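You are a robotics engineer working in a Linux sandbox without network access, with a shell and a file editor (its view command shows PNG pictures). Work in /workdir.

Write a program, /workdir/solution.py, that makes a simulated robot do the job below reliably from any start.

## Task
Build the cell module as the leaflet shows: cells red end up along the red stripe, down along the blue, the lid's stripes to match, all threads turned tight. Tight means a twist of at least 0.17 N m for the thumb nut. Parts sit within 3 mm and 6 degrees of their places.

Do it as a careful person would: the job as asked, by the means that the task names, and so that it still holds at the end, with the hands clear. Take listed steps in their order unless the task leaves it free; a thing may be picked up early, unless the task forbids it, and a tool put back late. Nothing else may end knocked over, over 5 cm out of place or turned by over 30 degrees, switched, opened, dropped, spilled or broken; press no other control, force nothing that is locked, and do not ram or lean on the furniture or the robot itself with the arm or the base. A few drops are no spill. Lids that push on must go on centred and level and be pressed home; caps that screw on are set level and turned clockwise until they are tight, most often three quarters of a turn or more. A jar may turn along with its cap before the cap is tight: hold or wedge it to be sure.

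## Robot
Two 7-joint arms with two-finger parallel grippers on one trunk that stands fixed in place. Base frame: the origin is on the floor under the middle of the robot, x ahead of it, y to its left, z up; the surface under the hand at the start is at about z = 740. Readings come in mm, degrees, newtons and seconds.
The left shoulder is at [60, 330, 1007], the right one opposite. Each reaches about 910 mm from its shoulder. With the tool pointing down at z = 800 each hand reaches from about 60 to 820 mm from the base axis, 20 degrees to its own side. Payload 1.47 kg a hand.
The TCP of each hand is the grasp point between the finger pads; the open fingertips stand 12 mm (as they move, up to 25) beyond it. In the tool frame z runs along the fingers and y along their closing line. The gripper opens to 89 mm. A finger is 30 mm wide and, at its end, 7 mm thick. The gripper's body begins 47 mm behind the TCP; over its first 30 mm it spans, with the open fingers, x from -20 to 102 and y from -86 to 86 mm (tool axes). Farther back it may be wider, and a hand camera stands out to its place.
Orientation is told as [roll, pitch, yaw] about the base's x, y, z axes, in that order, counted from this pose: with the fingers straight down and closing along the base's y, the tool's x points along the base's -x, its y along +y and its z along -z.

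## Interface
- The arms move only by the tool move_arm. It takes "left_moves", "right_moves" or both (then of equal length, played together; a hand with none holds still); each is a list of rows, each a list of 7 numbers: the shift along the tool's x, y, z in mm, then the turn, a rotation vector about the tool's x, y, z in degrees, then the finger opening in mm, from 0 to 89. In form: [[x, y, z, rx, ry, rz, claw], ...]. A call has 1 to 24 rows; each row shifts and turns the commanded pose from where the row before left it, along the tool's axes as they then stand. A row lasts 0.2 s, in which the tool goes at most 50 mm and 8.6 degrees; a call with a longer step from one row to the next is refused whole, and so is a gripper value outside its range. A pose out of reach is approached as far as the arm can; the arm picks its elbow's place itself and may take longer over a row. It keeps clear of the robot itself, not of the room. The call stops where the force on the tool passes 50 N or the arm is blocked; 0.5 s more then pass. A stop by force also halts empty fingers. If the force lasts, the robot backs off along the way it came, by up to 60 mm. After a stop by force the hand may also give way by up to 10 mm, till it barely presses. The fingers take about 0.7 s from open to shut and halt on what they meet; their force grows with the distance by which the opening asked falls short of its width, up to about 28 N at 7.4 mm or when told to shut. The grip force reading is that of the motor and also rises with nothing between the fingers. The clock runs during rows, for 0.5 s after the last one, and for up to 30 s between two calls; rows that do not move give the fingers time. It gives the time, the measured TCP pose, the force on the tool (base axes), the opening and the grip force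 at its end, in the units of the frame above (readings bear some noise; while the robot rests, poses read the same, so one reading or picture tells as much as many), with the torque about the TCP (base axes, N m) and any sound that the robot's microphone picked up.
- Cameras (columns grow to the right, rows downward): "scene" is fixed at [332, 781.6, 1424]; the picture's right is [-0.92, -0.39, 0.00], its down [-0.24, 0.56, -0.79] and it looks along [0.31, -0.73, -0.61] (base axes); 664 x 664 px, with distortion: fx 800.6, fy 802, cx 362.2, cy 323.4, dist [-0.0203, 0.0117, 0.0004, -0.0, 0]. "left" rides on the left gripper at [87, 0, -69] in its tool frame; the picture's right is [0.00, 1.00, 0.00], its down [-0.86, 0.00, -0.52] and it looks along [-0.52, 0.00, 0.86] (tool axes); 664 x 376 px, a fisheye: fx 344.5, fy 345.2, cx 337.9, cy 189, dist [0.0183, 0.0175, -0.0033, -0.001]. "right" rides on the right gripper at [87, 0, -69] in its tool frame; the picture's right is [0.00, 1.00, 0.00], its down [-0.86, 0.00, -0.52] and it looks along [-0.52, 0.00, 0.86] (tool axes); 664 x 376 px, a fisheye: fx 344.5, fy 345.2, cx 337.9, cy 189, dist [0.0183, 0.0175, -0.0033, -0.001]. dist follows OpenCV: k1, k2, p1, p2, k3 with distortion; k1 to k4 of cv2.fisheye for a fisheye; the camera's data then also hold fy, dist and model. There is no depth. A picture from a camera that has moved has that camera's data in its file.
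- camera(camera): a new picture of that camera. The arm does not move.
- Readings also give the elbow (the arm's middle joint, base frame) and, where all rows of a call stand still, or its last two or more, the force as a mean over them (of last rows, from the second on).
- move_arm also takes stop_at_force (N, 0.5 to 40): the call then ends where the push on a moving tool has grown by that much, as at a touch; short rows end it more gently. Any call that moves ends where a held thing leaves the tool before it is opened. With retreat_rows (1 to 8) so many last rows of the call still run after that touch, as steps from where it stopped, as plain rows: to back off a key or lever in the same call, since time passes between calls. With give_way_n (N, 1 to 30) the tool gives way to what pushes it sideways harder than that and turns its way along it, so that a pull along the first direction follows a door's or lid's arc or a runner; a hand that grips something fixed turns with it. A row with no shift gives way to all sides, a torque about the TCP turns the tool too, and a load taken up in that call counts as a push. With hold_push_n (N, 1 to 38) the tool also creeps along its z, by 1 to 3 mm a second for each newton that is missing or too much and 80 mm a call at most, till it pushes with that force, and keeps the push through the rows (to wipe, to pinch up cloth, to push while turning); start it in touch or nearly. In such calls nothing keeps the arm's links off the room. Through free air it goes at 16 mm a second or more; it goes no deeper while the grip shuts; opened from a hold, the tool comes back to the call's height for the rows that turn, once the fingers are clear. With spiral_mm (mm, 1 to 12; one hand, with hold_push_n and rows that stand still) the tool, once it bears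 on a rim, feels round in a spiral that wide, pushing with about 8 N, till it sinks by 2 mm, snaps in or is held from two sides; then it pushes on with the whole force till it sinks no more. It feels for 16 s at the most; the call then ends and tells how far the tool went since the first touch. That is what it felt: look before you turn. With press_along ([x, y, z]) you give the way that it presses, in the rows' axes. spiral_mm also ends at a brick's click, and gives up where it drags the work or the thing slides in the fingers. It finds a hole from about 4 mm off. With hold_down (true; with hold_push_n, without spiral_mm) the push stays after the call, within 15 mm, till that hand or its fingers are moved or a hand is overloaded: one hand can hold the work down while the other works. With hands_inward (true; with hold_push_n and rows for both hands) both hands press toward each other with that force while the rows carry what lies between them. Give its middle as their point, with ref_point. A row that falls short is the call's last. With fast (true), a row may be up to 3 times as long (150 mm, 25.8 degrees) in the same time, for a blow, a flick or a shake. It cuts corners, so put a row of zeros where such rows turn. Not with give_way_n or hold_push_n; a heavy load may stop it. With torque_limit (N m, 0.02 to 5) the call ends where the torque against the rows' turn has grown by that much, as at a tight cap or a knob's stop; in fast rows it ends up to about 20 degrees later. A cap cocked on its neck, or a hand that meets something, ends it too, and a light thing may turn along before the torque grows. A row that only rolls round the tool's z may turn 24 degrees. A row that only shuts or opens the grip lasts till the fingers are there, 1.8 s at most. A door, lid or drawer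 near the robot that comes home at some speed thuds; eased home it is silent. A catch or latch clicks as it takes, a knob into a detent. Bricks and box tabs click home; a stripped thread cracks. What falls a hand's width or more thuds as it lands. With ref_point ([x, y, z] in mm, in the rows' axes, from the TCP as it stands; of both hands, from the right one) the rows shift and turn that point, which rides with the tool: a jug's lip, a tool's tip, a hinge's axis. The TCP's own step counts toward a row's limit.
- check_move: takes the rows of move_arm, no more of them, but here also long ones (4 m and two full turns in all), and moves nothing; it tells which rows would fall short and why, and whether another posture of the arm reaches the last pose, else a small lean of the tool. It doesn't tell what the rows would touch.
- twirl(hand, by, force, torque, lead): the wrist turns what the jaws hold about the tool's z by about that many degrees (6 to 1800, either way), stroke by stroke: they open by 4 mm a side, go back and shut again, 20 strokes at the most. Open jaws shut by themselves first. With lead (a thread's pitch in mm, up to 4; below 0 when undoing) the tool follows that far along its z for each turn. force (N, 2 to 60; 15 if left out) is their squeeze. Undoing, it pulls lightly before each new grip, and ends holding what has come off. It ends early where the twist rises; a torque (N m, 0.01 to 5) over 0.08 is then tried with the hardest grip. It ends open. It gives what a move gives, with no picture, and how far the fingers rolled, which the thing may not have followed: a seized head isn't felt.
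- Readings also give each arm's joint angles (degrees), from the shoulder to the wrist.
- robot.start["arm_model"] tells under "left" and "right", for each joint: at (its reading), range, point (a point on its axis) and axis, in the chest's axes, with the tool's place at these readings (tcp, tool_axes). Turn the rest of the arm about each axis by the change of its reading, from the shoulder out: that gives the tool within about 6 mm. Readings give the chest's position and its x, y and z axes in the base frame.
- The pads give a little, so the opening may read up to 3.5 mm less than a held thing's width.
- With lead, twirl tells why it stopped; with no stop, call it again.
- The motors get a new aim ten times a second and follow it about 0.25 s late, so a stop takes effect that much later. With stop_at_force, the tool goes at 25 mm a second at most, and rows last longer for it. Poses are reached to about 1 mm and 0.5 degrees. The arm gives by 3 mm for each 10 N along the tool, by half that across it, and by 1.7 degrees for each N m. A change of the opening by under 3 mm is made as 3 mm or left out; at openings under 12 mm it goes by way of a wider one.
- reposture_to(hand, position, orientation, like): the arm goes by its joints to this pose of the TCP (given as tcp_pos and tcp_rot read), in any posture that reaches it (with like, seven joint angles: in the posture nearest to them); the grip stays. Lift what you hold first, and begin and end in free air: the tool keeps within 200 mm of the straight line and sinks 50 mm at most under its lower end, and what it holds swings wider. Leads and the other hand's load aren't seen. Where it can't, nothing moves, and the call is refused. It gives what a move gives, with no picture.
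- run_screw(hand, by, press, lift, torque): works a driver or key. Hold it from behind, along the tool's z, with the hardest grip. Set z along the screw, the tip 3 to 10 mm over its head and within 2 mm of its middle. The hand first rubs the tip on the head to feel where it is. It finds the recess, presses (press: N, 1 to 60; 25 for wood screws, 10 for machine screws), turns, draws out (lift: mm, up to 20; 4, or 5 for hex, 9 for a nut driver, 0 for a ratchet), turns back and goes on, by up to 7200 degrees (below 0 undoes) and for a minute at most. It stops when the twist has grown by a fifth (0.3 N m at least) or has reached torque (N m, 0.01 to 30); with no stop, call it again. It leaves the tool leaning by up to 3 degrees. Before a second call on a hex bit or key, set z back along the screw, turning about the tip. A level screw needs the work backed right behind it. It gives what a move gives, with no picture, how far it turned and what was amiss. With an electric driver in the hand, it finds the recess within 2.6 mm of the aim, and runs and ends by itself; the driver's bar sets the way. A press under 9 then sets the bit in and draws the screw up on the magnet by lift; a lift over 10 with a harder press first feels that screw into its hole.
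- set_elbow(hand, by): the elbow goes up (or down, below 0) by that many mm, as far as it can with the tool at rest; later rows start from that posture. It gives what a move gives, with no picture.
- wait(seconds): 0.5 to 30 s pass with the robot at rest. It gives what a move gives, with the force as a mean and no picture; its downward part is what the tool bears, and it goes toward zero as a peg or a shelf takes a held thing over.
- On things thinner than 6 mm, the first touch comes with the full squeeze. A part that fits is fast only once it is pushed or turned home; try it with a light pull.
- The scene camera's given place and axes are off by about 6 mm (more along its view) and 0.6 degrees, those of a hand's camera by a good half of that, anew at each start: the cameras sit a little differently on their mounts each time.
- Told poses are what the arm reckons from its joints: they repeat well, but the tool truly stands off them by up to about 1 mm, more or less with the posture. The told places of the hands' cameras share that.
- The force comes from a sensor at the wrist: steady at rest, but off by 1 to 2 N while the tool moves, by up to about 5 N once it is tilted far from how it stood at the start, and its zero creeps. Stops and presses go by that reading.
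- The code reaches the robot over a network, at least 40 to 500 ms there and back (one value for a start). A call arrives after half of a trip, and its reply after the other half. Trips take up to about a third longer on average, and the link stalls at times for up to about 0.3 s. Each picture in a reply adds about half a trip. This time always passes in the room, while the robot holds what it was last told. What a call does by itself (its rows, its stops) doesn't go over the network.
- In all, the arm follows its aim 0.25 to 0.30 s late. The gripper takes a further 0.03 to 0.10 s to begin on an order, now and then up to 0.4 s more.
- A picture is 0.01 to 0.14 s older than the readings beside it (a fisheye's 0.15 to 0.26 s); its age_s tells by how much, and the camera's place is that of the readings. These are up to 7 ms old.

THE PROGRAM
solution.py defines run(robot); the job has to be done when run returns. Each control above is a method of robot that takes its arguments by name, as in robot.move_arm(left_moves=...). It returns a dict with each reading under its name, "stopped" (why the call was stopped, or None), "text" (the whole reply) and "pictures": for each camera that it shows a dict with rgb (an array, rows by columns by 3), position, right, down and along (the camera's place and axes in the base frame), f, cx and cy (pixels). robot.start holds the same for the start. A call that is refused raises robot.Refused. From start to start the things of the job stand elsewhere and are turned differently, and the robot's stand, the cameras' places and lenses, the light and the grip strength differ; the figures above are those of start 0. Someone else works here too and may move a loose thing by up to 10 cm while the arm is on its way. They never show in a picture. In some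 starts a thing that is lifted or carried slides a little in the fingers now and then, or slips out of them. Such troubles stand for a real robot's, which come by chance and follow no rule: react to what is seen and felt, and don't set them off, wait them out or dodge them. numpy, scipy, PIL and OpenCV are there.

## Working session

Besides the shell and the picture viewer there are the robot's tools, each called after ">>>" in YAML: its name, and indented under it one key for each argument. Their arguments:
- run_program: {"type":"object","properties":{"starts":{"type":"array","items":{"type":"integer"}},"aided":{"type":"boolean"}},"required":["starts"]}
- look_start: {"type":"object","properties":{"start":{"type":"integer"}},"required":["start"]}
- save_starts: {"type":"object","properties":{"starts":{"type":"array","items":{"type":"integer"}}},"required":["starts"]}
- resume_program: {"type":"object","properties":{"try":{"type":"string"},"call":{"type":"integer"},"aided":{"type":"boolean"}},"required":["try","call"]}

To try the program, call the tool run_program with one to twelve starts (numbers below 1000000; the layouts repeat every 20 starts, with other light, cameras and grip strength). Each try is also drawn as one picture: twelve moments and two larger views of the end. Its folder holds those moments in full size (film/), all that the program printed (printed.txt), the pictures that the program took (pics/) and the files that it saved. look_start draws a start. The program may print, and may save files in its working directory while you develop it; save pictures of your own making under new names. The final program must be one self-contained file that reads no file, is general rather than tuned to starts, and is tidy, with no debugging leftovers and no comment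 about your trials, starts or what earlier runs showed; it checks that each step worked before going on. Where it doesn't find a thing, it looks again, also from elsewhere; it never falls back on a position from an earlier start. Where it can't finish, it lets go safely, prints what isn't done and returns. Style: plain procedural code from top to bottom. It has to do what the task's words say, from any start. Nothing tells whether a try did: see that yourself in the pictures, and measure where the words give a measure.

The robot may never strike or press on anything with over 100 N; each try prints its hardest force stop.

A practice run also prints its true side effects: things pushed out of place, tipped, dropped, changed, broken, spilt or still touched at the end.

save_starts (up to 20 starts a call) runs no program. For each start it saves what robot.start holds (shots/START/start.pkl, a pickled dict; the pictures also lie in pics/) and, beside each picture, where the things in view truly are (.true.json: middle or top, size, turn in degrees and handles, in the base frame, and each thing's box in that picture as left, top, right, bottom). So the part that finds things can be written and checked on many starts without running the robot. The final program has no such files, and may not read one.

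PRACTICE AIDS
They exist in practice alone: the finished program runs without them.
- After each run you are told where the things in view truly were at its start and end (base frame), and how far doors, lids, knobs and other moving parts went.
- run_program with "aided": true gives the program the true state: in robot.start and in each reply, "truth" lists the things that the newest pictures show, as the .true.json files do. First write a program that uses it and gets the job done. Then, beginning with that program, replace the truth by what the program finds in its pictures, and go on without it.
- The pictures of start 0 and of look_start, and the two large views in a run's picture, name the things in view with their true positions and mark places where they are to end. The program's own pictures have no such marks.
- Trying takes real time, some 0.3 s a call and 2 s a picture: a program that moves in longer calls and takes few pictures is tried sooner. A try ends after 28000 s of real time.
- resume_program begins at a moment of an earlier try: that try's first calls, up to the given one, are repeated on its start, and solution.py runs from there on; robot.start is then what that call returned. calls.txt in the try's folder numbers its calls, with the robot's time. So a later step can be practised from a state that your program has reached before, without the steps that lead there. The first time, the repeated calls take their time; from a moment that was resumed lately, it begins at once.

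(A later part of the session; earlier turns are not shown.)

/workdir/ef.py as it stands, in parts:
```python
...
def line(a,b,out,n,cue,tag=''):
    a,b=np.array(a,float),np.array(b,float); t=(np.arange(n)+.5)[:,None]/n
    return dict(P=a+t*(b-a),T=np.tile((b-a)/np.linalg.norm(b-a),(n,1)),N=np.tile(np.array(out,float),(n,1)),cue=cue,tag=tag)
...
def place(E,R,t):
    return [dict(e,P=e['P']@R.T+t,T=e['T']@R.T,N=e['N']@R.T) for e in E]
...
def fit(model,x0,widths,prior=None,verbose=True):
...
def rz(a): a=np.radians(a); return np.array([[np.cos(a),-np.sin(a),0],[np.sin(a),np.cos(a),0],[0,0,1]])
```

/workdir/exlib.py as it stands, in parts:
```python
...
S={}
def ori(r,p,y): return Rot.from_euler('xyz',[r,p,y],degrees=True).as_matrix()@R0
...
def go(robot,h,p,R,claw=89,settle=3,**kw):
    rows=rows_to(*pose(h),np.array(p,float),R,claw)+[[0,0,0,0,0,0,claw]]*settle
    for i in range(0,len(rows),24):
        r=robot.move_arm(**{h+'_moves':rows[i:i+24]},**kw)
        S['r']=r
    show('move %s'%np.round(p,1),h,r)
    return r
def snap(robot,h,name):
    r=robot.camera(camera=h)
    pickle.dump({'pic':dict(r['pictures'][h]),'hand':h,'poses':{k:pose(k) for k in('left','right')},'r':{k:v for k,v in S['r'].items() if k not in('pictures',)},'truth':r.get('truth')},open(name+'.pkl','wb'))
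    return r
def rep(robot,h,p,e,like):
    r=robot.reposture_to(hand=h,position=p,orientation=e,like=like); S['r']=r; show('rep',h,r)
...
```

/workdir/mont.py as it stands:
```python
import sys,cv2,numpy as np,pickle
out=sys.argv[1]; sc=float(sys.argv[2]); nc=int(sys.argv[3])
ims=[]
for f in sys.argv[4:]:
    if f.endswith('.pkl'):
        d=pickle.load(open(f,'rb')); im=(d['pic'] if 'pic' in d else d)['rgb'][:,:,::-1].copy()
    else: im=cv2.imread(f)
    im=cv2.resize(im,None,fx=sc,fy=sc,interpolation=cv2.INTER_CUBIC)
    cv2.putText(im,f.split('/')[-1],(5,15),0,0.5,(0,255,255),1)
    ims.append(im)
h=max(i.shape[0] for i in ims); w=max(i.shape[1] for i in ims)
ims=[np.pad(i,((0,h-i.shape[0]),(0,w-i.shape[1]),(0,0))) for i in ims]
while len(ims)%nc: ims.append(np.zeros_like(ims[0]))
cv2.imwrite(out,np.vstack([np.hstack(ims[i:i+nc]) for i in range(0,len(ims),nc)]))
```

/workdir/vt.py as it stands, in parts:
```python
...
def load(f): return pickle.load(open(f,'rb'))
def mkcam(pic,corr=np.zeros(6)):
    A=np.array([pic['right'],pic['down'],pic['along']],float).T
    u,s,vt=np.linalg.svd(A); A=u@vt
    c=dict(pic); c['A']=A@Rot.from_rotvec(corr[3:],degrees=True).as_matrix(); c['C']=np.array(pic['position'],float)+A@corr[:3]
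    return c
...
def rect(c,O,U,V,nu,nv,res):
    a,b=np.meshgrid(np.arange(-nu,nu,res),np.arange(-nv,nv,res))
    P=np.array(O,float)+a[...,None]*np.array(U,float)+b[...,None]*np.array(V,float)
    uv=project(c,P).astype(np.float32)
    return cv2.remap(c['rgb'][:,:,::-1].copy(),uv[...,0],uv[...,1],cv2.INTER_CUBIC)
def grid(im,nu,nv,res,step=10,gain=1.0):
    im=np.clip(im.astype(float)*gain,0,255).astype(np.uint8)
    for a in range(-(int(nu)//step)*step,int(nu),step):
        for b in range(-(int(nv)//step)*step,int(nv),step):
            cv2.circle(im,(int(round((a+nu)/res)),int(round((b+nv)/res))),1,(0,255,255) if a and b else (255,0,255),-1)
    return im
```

```bash
cd /workdir && grep -vE "^\['stopped|^: \[\[" runs/006_start3/printed.txt | cut -c1-250 | sed -e 's/stopped in row.*changed.*/STOP/' | grep -v "^move \[5.* 868" | sed -n '3,200p' | grep -vE "^rel\[ 0.   0.  2"; cd runs/006_start3;  python3 ../../mont.py ../../v/a.png 1.2 2 d0.pkl d2.pkl d4.pkl d5_0.0_0.0.pkl d8.pkl n01.pkl n05.pkl n08.pkl
```

```text
move [ 608 -154  860] right -> [608.1, -153.4, 859.2] [0.1, -0.1, -92.0] F [0.1, 0.1, 0.3] T [-0.01, 0.02, 0.0] w 36.0 0.1 [6.4, 27.1, 13.4, 99.7, -7.6, 54.0, -65.1] None 7.8
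move [ 608 -154  771] right -> [607.9, -154.1, 771.2] [0.1, -0.1, -92.0] F [0.5, 0.3, 0.2] T [-0.05, 0.07, 0.0] w 36.0 0.2 [7.3, 35.4, 11.9, 102.5, -10.2, 43.0, -63.5] None 9.9
rel[0 0 0] right -> [607.9, -154.1, 771.3] [0.1, -0.1, -92.0] F [0.6, 0.2, 0.1] T [-0.01, 0.07, -0.01] w 16.1 24.1 [7.3, 35.4, 11.9, 102.5, -10.2, 43.0, -63.5] None 12.4
rel[  0   0 130] right -> [608.3, -154.6, 900.4] [0.1, -0.1, -92.0] F [0.1, 0.2, -0.7] T [-0.02, 0.02, 0.0] w 16.1 23.9 [5.6, 24.2, 14.3, 96.9, -6.9, 59.7, -65.8] None 14.7
move [550.1  28.5 900. ] right -> [549.6, 28.8, 901.0] [-0.1, 0.2, -90.2] F [0.5, 0.1, -0.5] T [-0.02, 0.07, 0.0] w 16.1 23.9 [21.6, 30.9, 18.7, 87.4, -10.4, 63.4, -47.3] None 17.4
OFFSET 0 0
[('contact lid', [551.0, 29.0, 849.0], -90.0, 0, [837.0, 861.0]), ('cell frame', [550.0, 30.0, 788.0], -90.0, 0, [743.0, 833.0])]
rel[  0   0 -30] right -> [550.1, 27.9, 843.5] [0.0, 0.1, -90.2] F [0.4, 0.3, 0.4] T [-0.09, 0.04, 0.02] w 16.1 24.2 [21.9, 34.8, 17.8, 91.2, -12.0, 55.9, -46.4] STOP
OFFSET 1 0
[('contact lid', [551.0, 29.0, 849.0], -90.0, 0, [837.0, 861.0]), ('cell frame', [550.0, 30.0, 788.0], -90.0, 0, [743.0, 833.0])]
rel[  0   0 -30] right -> [551.0, 28.7, 843.6] [-0.3, -0.3, -90.2] F [-0.2, 0.2, 0.2] T [-0.03, 0.01, 0.01] w 16.1 23.9 [22.1, 35.3, 17.8, 90.2, -12.2, 56.8, -46.3] STOP
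OFFSET 2 0
[('contact lid', [553.0, 29.0, 848.0], -91.0, 0, [836.0, 860.0]), ('cell frame', [551.0, 29.0, 788.0], -90.0, 0, [743.0, 833.0])]
rel[  0   0 -30] right -> [551.7, 28.5, 864.2] [0.4, 0.0, -90.8] F [-0.5, 0.4, 0.2] T [0.0, 0.0, -0.03] w 16.1 23.5 [21.9, 33.4, 18.0, 89.9, -11.8, 58.3, -45.9] STOP
rel[0.  0.  5.8] right -> [551.7, 28.4, 869.8] [0.4, -0.1, -90.7] F [0.7, 0.0, -0.8] T [0.01, 0.11, 0.0] w 16.1 24.2 [21.9, 33.0, 18.1, 89.5, -11.7, 59.1, -46.1] None 33.2
OFFSET -1 0
[('contact lid', [550.0, 29.0, 849.0], -90.0, 1, [836.0, 861.0]), ('cell frame', [551.0, 29.0, 788.0], -90.0, 0, [743.0, 833.0])]
rel[  0   0 -30] right -> [549.7, 28.4, 843.7] [-0.1, 0.0, -90.2] F [-0.1, 0.4, 0.4] T [-0.16, -0.02, 0.02] w 16.1 24.2 [21.8, 34.8, 17.9, 91.1, -12.2, 56.0, -46.2] STOP
OFFSET -2 0
[('contact lid', [549.0, 29.0, 849.0], -90.0, 0, [837.0, 861.0]), ('cell frame', [550.0, 29.0, 788.0], -90.0, 0, [743.0, 833.0])]
rel[  0   0 -30] right -> [548.0, 28.9, 843.4] [0.0, 0.1, -90.2] F [0.5, 0.8, 0.4] T [-0.13, 0.02, 0.02] w 16.1 24.2 [21.8, 34.6, 18.0, 91.4, -12.2, 55.8, -46.1] STOP
OFFSET 0 1
[('contact lid', [551.0, 30.0, 848.0], -90.0, 1, [836.0, 861.0]), ('cell frame', [549.0, 29.0, 788.0], -90.0, 0, [743.0, 833.0])]
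rel[  0   0 -30] right -> [550.2, 30.3, 843.4] [0.2, -0.4, -90.2] F [0.3, 0.2, 0.3] T [0.02, 0.03, 0.0] w 16.1 23.8 [22.3, 35.2, 17.9, 90.4, -12.7, 56.4, -45.6] STOP
OFFSET 0 2
[('contact lid', [550.0, 31.0, 848.0], -90.0, 0, [836.0, 860.0]), ('cell frame', [550.0, 30.0, 788.0], -90.0, 0, [743.0, 833.0])]
rel[  0   0 -30] right -> [549.9, 30.6, 843.7] [-0.1, 0.1, -90.2] F [0.4, 0.2, 0.5] T [-0.1, 0.03, 0.02] w 16.1 23.4 [21.9, 35.2, 18.1, 90.6, -12.3, 56.2, -46.0] STOP
OFFSET 0 -1
[('contact lid', [551.0, 28.0, 848.0], -90.0, 0, [836.0, 860.0]), ('cell frame', [550.0, 30.0, 788.0], -90.0, 0, [743.0, 833.0])]
rel[  0   0 -30] right -> [550.5, 27.2, 864.2] [-0.1, 0.2, -90.2] F [0.3, 0.5, 0.6] T [-0.06, 0.03, 0.01] w 16.1 23.1 [21.3, 33.3, 18.6, 90.0, -11.6, 58.6, -46.7] STOP
rel[0.  0.  5.8] right -> [550.4, 27.4, 870.0] [-0.1, 0.2, -90.2] F [0.2, 0.5, -0.8] T [-0.07, 0.03, 0.01] w 16.1 24.4 [21.2, 32.9, 18.7, 89.7, -11.5, 59.3, -46.8] None 59.7
OFFSET 0 -2
[('contact lid', [551.0, 27.0, 848.0], -91.0, 1, [836.0, 861.0]), ('cell frame', [550.0, 31.0, 788.0], -90.0, 0, [743.0, 833.0])]
rel[  0   0 -30] right -> [550.8, 27.0, 864.1] [-0.3, -0.2, -90.7] F [0.8, 0.3, 0.6] T [-0.02, 0.12, 0.01] w 16.1 23.9 [21.5, 33.6, 18.4, 89.5, -11.7, 59.2, -46.2] STOP
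rel[0.  0.  5.9] right -> [550.4, 26.5, 870.1] [-0.3, -0.3, -90.7] F [-0.4, 0.5, -0.8] T [-0.07, -0.05, 0.0] w 16.1 24.0 [21.5, 33.1, 18.5, 89.2, -11.6, 60.0, -46.2] None 64.2
OFFSET 0 0
[('contact lid', [551.0, 29.0, 849.0], -90.0, 0, [837.0, 861.0]), ('cell frame', [550.0, 31.0, 788.0], -90.0, 0, [743.0, 833.0])]
rel[  0   0 -30] right -> [550.1, 28.7, 843.3] [0.4, -0.1, -90.2] F [0.7, 0.5, 0.8] T [-0.07, 0.09, 0.0] w 16.1 23.5 [21.8, 34.8, 18.1, 91.4, -12.7, 55.6, -45.8] STOP
rel[  0   0 -30] right -> [550.1, 28.8, 843.3] [0.4, -0.1, -90.2] F [0.1, 0.6, 0.4] T [-0.11, 0.01, 0.01] w 16.1 24.3 [21.8, 34.8, 18.1, 91.3, -12.7, 55.7, -45.7] STOP
rel[0 0 0] right -> [550.1, 28.8, 843.3] [0.4, -0.1, -90.2] F [0.0, 0.7, 0.1] T [-0.11, 0.01, 0.01] w 30.4 0.1 [21.8, 34.8, 18.1, 91.3, -12.7, 55.7, -45.7] None 73.8
rel[ 0  0 60] right -> [549.8, 28.0, 903.5] [0.4, -0.1, -90.2] F [0.1, 0.2, 0.1] T [-0.03, 0.02, 0.0] w 30.4 0.1 [21.3, 30.7, 19.2, 87.4, -11.1, 63.5, -46.9] None 75.7
[('contact lid', [551.0, 29.0, 824.0], -90.0, 0, [812.0, 835.0]), ('cell frame', [550.0, 30.0, 788.0], -90.0, 0, [743.0, 833.0])]
move [ 611 -314  900] right -> [610.6, -313.2, 898.4] [0.1, 0.2, -90.1] F [-0.1, 0.3, 0.3] T [-0.06, -0.01, 0.0] w 40.4 0.0 [-8.2, 19.3, 11.1, 104.0, -4.1, 56.9, -85.5] None 79.0
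move [ 611 -314  830] right -> [610.4, -314.6, 830.1] [-0.2, 0.2, -90.1] F [0.2, 0.2, 0.2] T [-0.03, 0.04, 0.0] w 40.4 0.1 [-7.9, 25.2, 10.4, 107.6, -5.6, 48.0, -84.6] None 80.8
move [ 611.  -314.   767.5] right -> [611.6, -313.9, 766.9] [-0.2, -0.2, -90.0] F [0.0, 0.3, -0.1] T [-0.06, 0.0, 0.0] w 40.4 0.0 [-6.8, 32.1, 9.2, 108.6, -7.9, 40.1, -82.9] None 82.9
rel[0 0 0] right -> [611.7, -313.9, 767.1] [-0.2, -0.2, -90.0] F [0.1, 0.4, 0.2] T [-0.06, 0.01, 0.0] w 24.0 23.9 [-6.8, 32.1, 9.2, 108.6, -7.9, 40.1, -82.9] None 85.4
rel[  0   0 130] right -> [610.9, -314.5, 897.3] [-0.2, -0.2, -90.0] F [0.1, 0.2, -0.3] T [-0.03, 0.03, 0.0] w 24.0 24.2 [-8.4, 19.7, 11.4, 103.7, -4.8, 57.2, -85.1] None 87.5
move [550.1 -32.5 900. ] right -> [549.4, -32.1, 899.5] [0.1, 0.1, -90.0] F [0.1, 0.3, -0.4] T [-0.05, 0.02, 0.0] w 24.0 23.2 [14.3, 24.2, 20.0, 97.9, -9.3, 59.3, -52.6] None 90.7
move [550.1 -32.5 865. ] right -> [549.5, -32.7, 864.9] [0.1, 0.1, -90.0] F [-0.4, 0.5, 0.1] T [-0.07, -0.05, 0.0] w 24.0 23.9 [14.5, 26.7, 19.4, 100.2, -10.4, 54.7, -51.9] None 92.6
[('thumb nut', [550.0, -32.0, 845.0], -119.0, 0, [838.0, 851.0]), ('thumb nut', [686.0, -259.0, 746.0], 179.0, 0, [740.0, 753.0])]
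rel[  0   0 -25] right -> [550.0, -32.6, 850.3] [0.1, 0.2, -90.0] F [-0.1, 0.2, 0.1] T [-0.03, 0.05, 0.01] w 24.0 24.3 [14.7, 27.9, 19.1, 101.0, -11.0, 52.7, -51.6] STOP
[('thumb nut', [551.0, -32.0, 830.0], -119.0, 0, [823.0, 836.0]), ('thumb nut', [686.0, -259.0, 746.0], 179.0, 0, [740.0, 753.0])]
twirl right -> [549.8, -32.6, 846.5] [0.2, 0.5, 19.3] F [0.4, 0.5, 0.0] T [-0.08, 0.06, 0.0] w 36.0 0.1 [64.1, 33.7, -39.4, 99.5, 25.4, 56.5, 175.5] None 159.2
fingers rolled: 1150.0
strokes: 7
[('contact lid', [551.0, 29.0, 824.0], -90.0, 0, [812.0, 835.0]), ('thumb nut', [550.0, -32.0, 827.0], 171.0, 0, [820.0, 833.0]), ('thumb nut', [686.0, -259.0, 746.0], 179.0, 0, [740.0, 753.0]), ('cell frame', [550.0, 29.0, 788.0], -90.0, 0, [743.0, 
twirl right -> [550.0, -32.1, 843.8] [0.4, 0.4, 19.0] F [0.3, 0.3, 0.3] T [-0.05, 0.06, 0.0] w 37.2 0.2 [65.0, 34.3, -40.5, 99.7, 26.7, 56.2, 175.1] None 220.2
fingers rolled: 900.0
strokes: 6
[('contact lid', [551.0, 29.0, 824.0], -90.0, 0, [812.0, 835.0]), ('thumb nut', [551.0, -31.0, 824.0], -6.0, 0, [818.0, 831.0]), ('thumb nut', [686.0, -259.0, 746.0], 179.0, 0, [740.0, 753.0]), ('cell frame', [550.0, 30.0, 788.0], -90.0, 0, [743.0, 8
twirl right -> [549.2, -31.8, 843.3] [0.4, -0.5, 110.9] F [-0.2, 0.0, 0.4] T [0.0, -0.03, 0.0] w 36.8 0.0 [47.5, 28.8, -18.9, 100.8, 12.1, 52.7, 92.4] the twist at the wrist rose to the torque asked for 244.6
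fingers rolled: 126.0
strokes: 3
stopped: the twist at the wrist rose to the torque asked for
[('contact lid', [550.0, 31.0, 824.0], -90.0, 0, [812.0, 835.0]), ('thumb nut', [550.0, -31.0, 824.0], -142.0, 0, [817.0, 830.0]), ('thumb nut', [686.0, -259.0, 746.0], 179.0, 0, [740.0, 753.0]), ('cell frame', [550.0, 30.0, 788.0], -90.0, 0, [743.0,
rel[ 0  0 60] right -> [549.0, -32.2, 903.4] [0.4, -0.5, 110.9] F [-0.2, 0.3, 0.1] T [-0.04, -0.02, 0.0] w 39.6 0.0 [47.9, 24.2, -19.8, 97.0, 9.9, 60.7, 93.9] None 246.5
[('thumb nut', [550.0, -31.0, 824.0], -142.0, 0, [817.0, 830.0]), ('thumb nut', [686.0, -259.0, 746.0], 179.0, 0, [740.0, 753.0])]
move [ 686 -260  900] right -> [686.7, -259.2, 899.4] [-0.2, 0.0, -89.8] F [0.0, 0.6, 0.2] T [-0.09, -0.01, 0.0] w 39.6 0.0 [4.9, 35.1, 2.1, 79.2, -1.3, 65.9, -83.0] None 252.2
move [ 686 -260  830] right -> [686.1, -259.9, 830.0] [-0.2, 0.0, -89.8] F [0.3, -0.3, 0.0] T [0.04, 0.05, 0.0] w 39.6 0.1 [6.4, 39.2, 0.0, 84.2, 0.0, 56.8, -83.8] None 254.0
move [ 686.  -260.   767.5] right -> [686.5, -259.6, 767.5] [0.3, -0.2, -90.3] F [0.6, 0.2, 0.1] T [-0.03, 0.09, 0.0] w 39.6 0.0 [6.4, 44.6, 0.1, 86.1, -0.4, 49.0, -83.0] None 256.2
rel[0 0 0] right -> [686.5, -259.7, 767.7] [0.3, -0.2, -90.3] F [0.4, 0.1, 0.3] T [-0.03, 0.07, 0.0] w 24.0 23.4 [6.4, 44.6, 0.1, 86.1, -0.4, 49.0, -82.9] None 258.6
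rel[  0   0 130] right -> [686.1, -260.9, 897.6] [0.2, 0.0, -90.3] F [0.1, 0.4, -0.1] T [-0.06, 0.02, -0.01] w 24.0 23.8 [5.6, 34.6, 0.9, 80.4, -0.6, 64.8, -83.0] None 260.7
move [550.1  89.5 900. ] right -> [550.5, 90.1, 899.8] [0.2, 0.0, -89.9] F [-0.1, 0.1, -0.4] T [-0.01, -0.01, 0.0] w 24.0 23.7 [35.9, 38.4, 6.9, 74.0, -4.7, 67.7, -47.0] None 264.2
move [550.1  89.5 865. ] right -> [549.6, 89.2, 864.8] [0.2, 0.0, -89.9] F [0.2, 0.3, -0.5] T [-0.05, 0.04, -0.01] w 24.0 23.7 [35.8, 39.9, 6.9, 77.3, -5.1, 62.9, -46.8] None 266.1
[('thumb nut', [550.0, -31.0, 824.0], -142.0, 0, [817.0, 830.0]), ('thumb nut', [550.0, 90.0, 844.0], 179.0, 0, [837.0, 850.0])]
rel[  0   0 -25] right -> [549.9, 89.5, 850.9] [0.2, 0.1, -89.9] F [0.6, 0.9, 0.3] T [-0.03, 0.02, 0.0] w 24.0 23.9 [35.7, 40.9, 6.9, 78.2, -5.2, 61.1, -46.6] STOP
[('thumb nut', [550.0, -31.0, 824.0], -142.0, 0, [817.0, 830.0]), ('thumb nut', [550.0, 91.0, 830.0], 179.0, 0, [823.0, 836.0])]
twirl right -> [549.9, 89.5, 847.5] [0.2, -0.7, 48.7] F [0.7, 0.3, 0.4] T [-0.05, 0.12, 0.0] w 36.4 0.0 [55.4, 42.4, -21.1, 78.8, 16.4, 61.0, 162.8] None 331.1
fingers rolled: 1120.0
strokes: 7
[('contact lid', [550.0, 31.0, 824.0], -90.0, 0, [812.0, 835.0]), ('thumb nut', [550.0, -31.0, 824.0], -142.0, 0, [817.0, 830.0]), ('thumb nut', [550.0, 91.0, 827.0], 138.0, 0, [820.0, 833.0]), ('cell frame', [550.0, 30.0, 788.0], -90.0, 0, [743.0, 8
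twirl right -> [548.3, 89.3, 843.5] [-0.2, -0.6, 48.2] F [0.3, 0.5, 0.3] T [-0.08, 0.05, 0.0] w 36.4 0.1 [54.6, 42.2, -19.5, 79.4, 14.7, 60.3, 164.4] None 390.8
fingers rolled: 900.0
strokes: 6
[('contact lid', [550.0, 31.0, 824.0], -90.0, 0, [812.0, 835.0]), ('thumb nut', [549.0, -31.0, 824.0], -142.0, 0, [817.0, 830.0]), ('thumb nut', [549.0, 91.0, 824.0], -42.0, 0, [818.0, 831.0]), ('cell frame', [549.0, 30.0, 788.0], -90.0, 0, [743.0, 8
twirl right -> [549.0, 90.7, 843.2] [-0.3, 0.0, 109.2] F [0.0, 0.6, -0.1] T [-0.1, 0.01, 0.0] w 36.8 0.1 [46.4, 41.5, -8.0, 78.6, 5.9, 60.1, 108.2] the twist at the wrist rose to the torque asked for 415.5
fingers rolled: 133.0
strokes: 3
stopped: the twist at the wrist rose to the torque asked for
[('contact lid', [550.0, 31.0, 824.0], -90.0, 0, [812.0, 835.0]), ('thumb nut', [550.0, -31.0, 824.0], -142.0, 0, [817.0, 830.0]), ('thumb nut', [550.0, 91.0, 824.0], 158.0, 0, [817.0, 830.0]), ('cell frame', [550.0, 30.0, 788.0], -90.0, 0, [743.0, 8
rel[ 0  0 60] right -> [549.3, 90.3, 903.1] [-0.3, 0.0, 109.2] F [0.1, 0.6, -0.1] T [-0.1, 0.03, -0.01] w 39.6 0.1 [46.4, 38.1, -8.3, 74.2, 5.4, 67.9, 108.6] None 417.4
[('thumb nut', [550.0, -31.0, 824.0], -142.0, 0, [817.0, 830.0]), ('thumb nut', [550.0, 91.0, 824.0], 158.0, 0, [817.0, 830.0])]
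```

View /workdir/v/a.png

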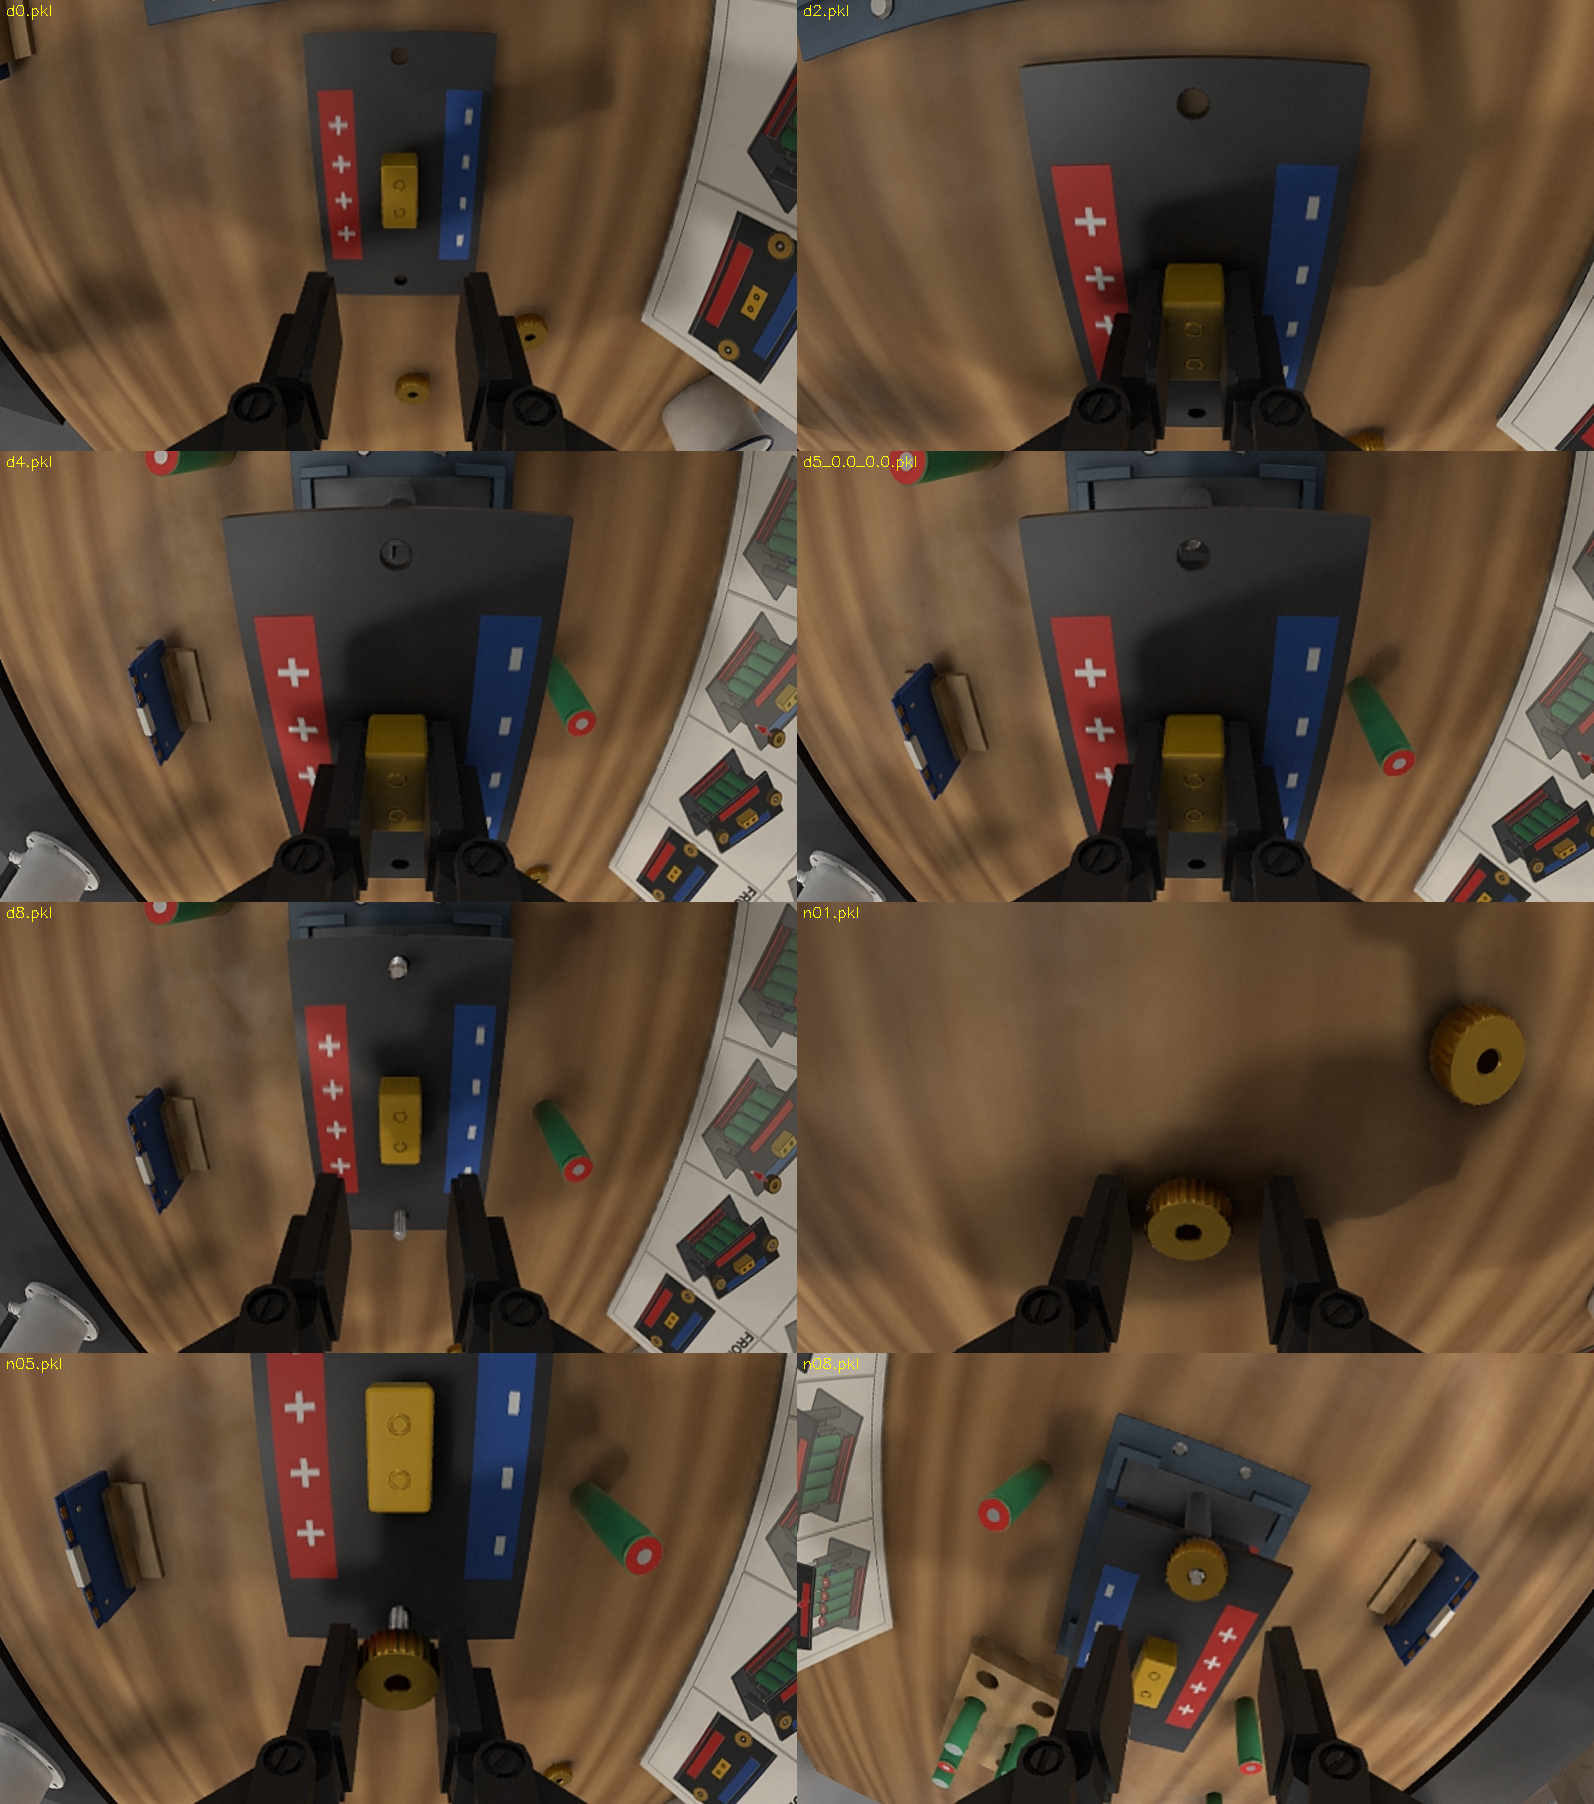

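```bash
cd /workdir && cat > g4.py <<'EOF'
from ef import *
np.set_printoptions(suppress=True,linewidth=200)
HR=np.array([3.05,1.14,1.8,-.01,-.32,-.11]); HL=np.array([-3.3,4.2,2.85,-.08,.15,.3])
D=[load(f'runs/006_start3/{n}.pkl') for n in('d0','d1')]
G0=dict(x=608,y=-154,yaw=-2,z=738.5,t=4,si=20,so=35,sl=46,kx=8,ky=16,kz=23,hr=4,hy=61)
def lid(g):
    E=[]
    for s in(-1,1):
        cue='red' if s<0 else 'blue'
        E.append(line([s*42,-68,g['t']],[s*42,68,g['t']],[s,0,0],20,'cool'))
        if s<0: E.append(line([-38,s*72,g['t']],[38,s*72,g['t']],[0,s,0],14,'cool'))
        else: E.append(line([-38,s*72,0],[38,s*72,0],[0,s,0],14,'cool'))
        E.append(line([s*g['so'],-44,g['t']],[s*g['so'],44,g['t']],[s,0,0],16,cue))
        E.append(line([s*g['si'],-44,g['t']],[s*g['si'],44,g['t']],[-s,0,0],16,cue))
        for t in(-1,1): E.append(line([s*23,t*g['sl'],g['t']],[s*33,t*g['sl'],g['t']],[0,t,0],5,cue))
        E.append(line([s*g['kx'],-13,g['kz']],[s*g['kx'],13,g['kz']],[s,0,0],8,'yellow'))
    E.append(line([-6,-g['ky'],g['kz']],[6,-g['ky'],g['kz']],[0,-1,0],5,'yellow'))
    E.append(line([-6,g['ky'],g['t']],[6,g['ky'],g['t']],[0,1,0],5,'yellow'))
    return E
def model(x):
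    g=dict(zip(G0,x)); E=place(lid(g),rz(g['yaw']),[g['x'],g['y'],g['z']])
    return [(mkcam(d['pic'],HR),E) for d in D]
x,M,sd=fit(model,np.array(list(G0.values()),float),[10,6,4,2,2],np.ones(len(G0))*5)
print(dict(zip(G0,x.round(2).tolist())))
c=model(x)[1][0]
a=grid(rect(c,[x[0],x[1],x[3]+x[4]],rz(x[2])[:,1],rz(x[2])[:,0],80,50,1/6),80,50,1/6,gain=1.5)
ims=[a]
cams,gg=load('cams3.pkl')
for i in (15,18):
    ims.append(grid(rect(cams[i],[383,-31,766],rz(-94)[:,0],[0,0,-1],80,30,1/6),80,30,1/6,step=5,gain=1.5))
cv2.imwrite('v/a.png',np.vstack(ims))
def crop(f,x0,y0,w,h,s=4): return cv2.resize(np.clip(load(f)['pic']['rgb'][y0:y0+h,x0:x0+w,::-1]*1.5,0,255).astype(np.uint8),None,fx=s,fy=s,interpolation=cv2.INTER_CUBIC)
cv2.imwrite('v/b.png',np.hstack([crop('runs/005_start3/b0.pkl',300,60,70,300),crop('runs/005_start3/b1.pkl',295,76,70,300),crop('runs/005_start3/b3.pkl',295,76,70,300),crop('runs/005_start3/c3.pkl',305,76,80,300),crop('runs/006_start3/n03.pkl',280,76,100,300)]))
EOF
python3 g4.py
cat exlib.py > solution.py; cat >> solution.py <<'EOF'
def run(robot):
    S['r']=robot.start
    rep(robot,'left',[450,450,1040],[0,0,-90],[-10,-10,0,125,0,60,80])
    rep(robot,'right',[450,-450,1040],[0,0,90],[-10,-10,0,125,0,60,80])
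    for h,s in(('left',1),('right',-1)):
        for k,(y,lean) in enumerate([(400,10),(130,10)]):
            go(robot,h,[560,s*y,1030],ori(0,lean,-90*s)); snap(robot,h,'%s%d'%(h,k))
        go(robot,h,[450,s*450,1040],ori(0,0,-90*s))
EOF
```

```text
10 294 med 0.174 in 0.89
6 301 med 0.15 in 0.96
4 300 med 0.143 in 0.97
2 298 med 0.141 in 0.97
2 298 med 0.142 in 0.98
{'x': 607.91, 'y': -154.83, 'yaw': -2.23, 'z': 742.89, 't': 1.3, 'si': 20.95, 'so': 37.16, 'sl': 46.03, 'kx': 7.85, 'ky': 15.42, 'kz': 18.89, 'hr': 4.0, 'hy': 61.0}
```

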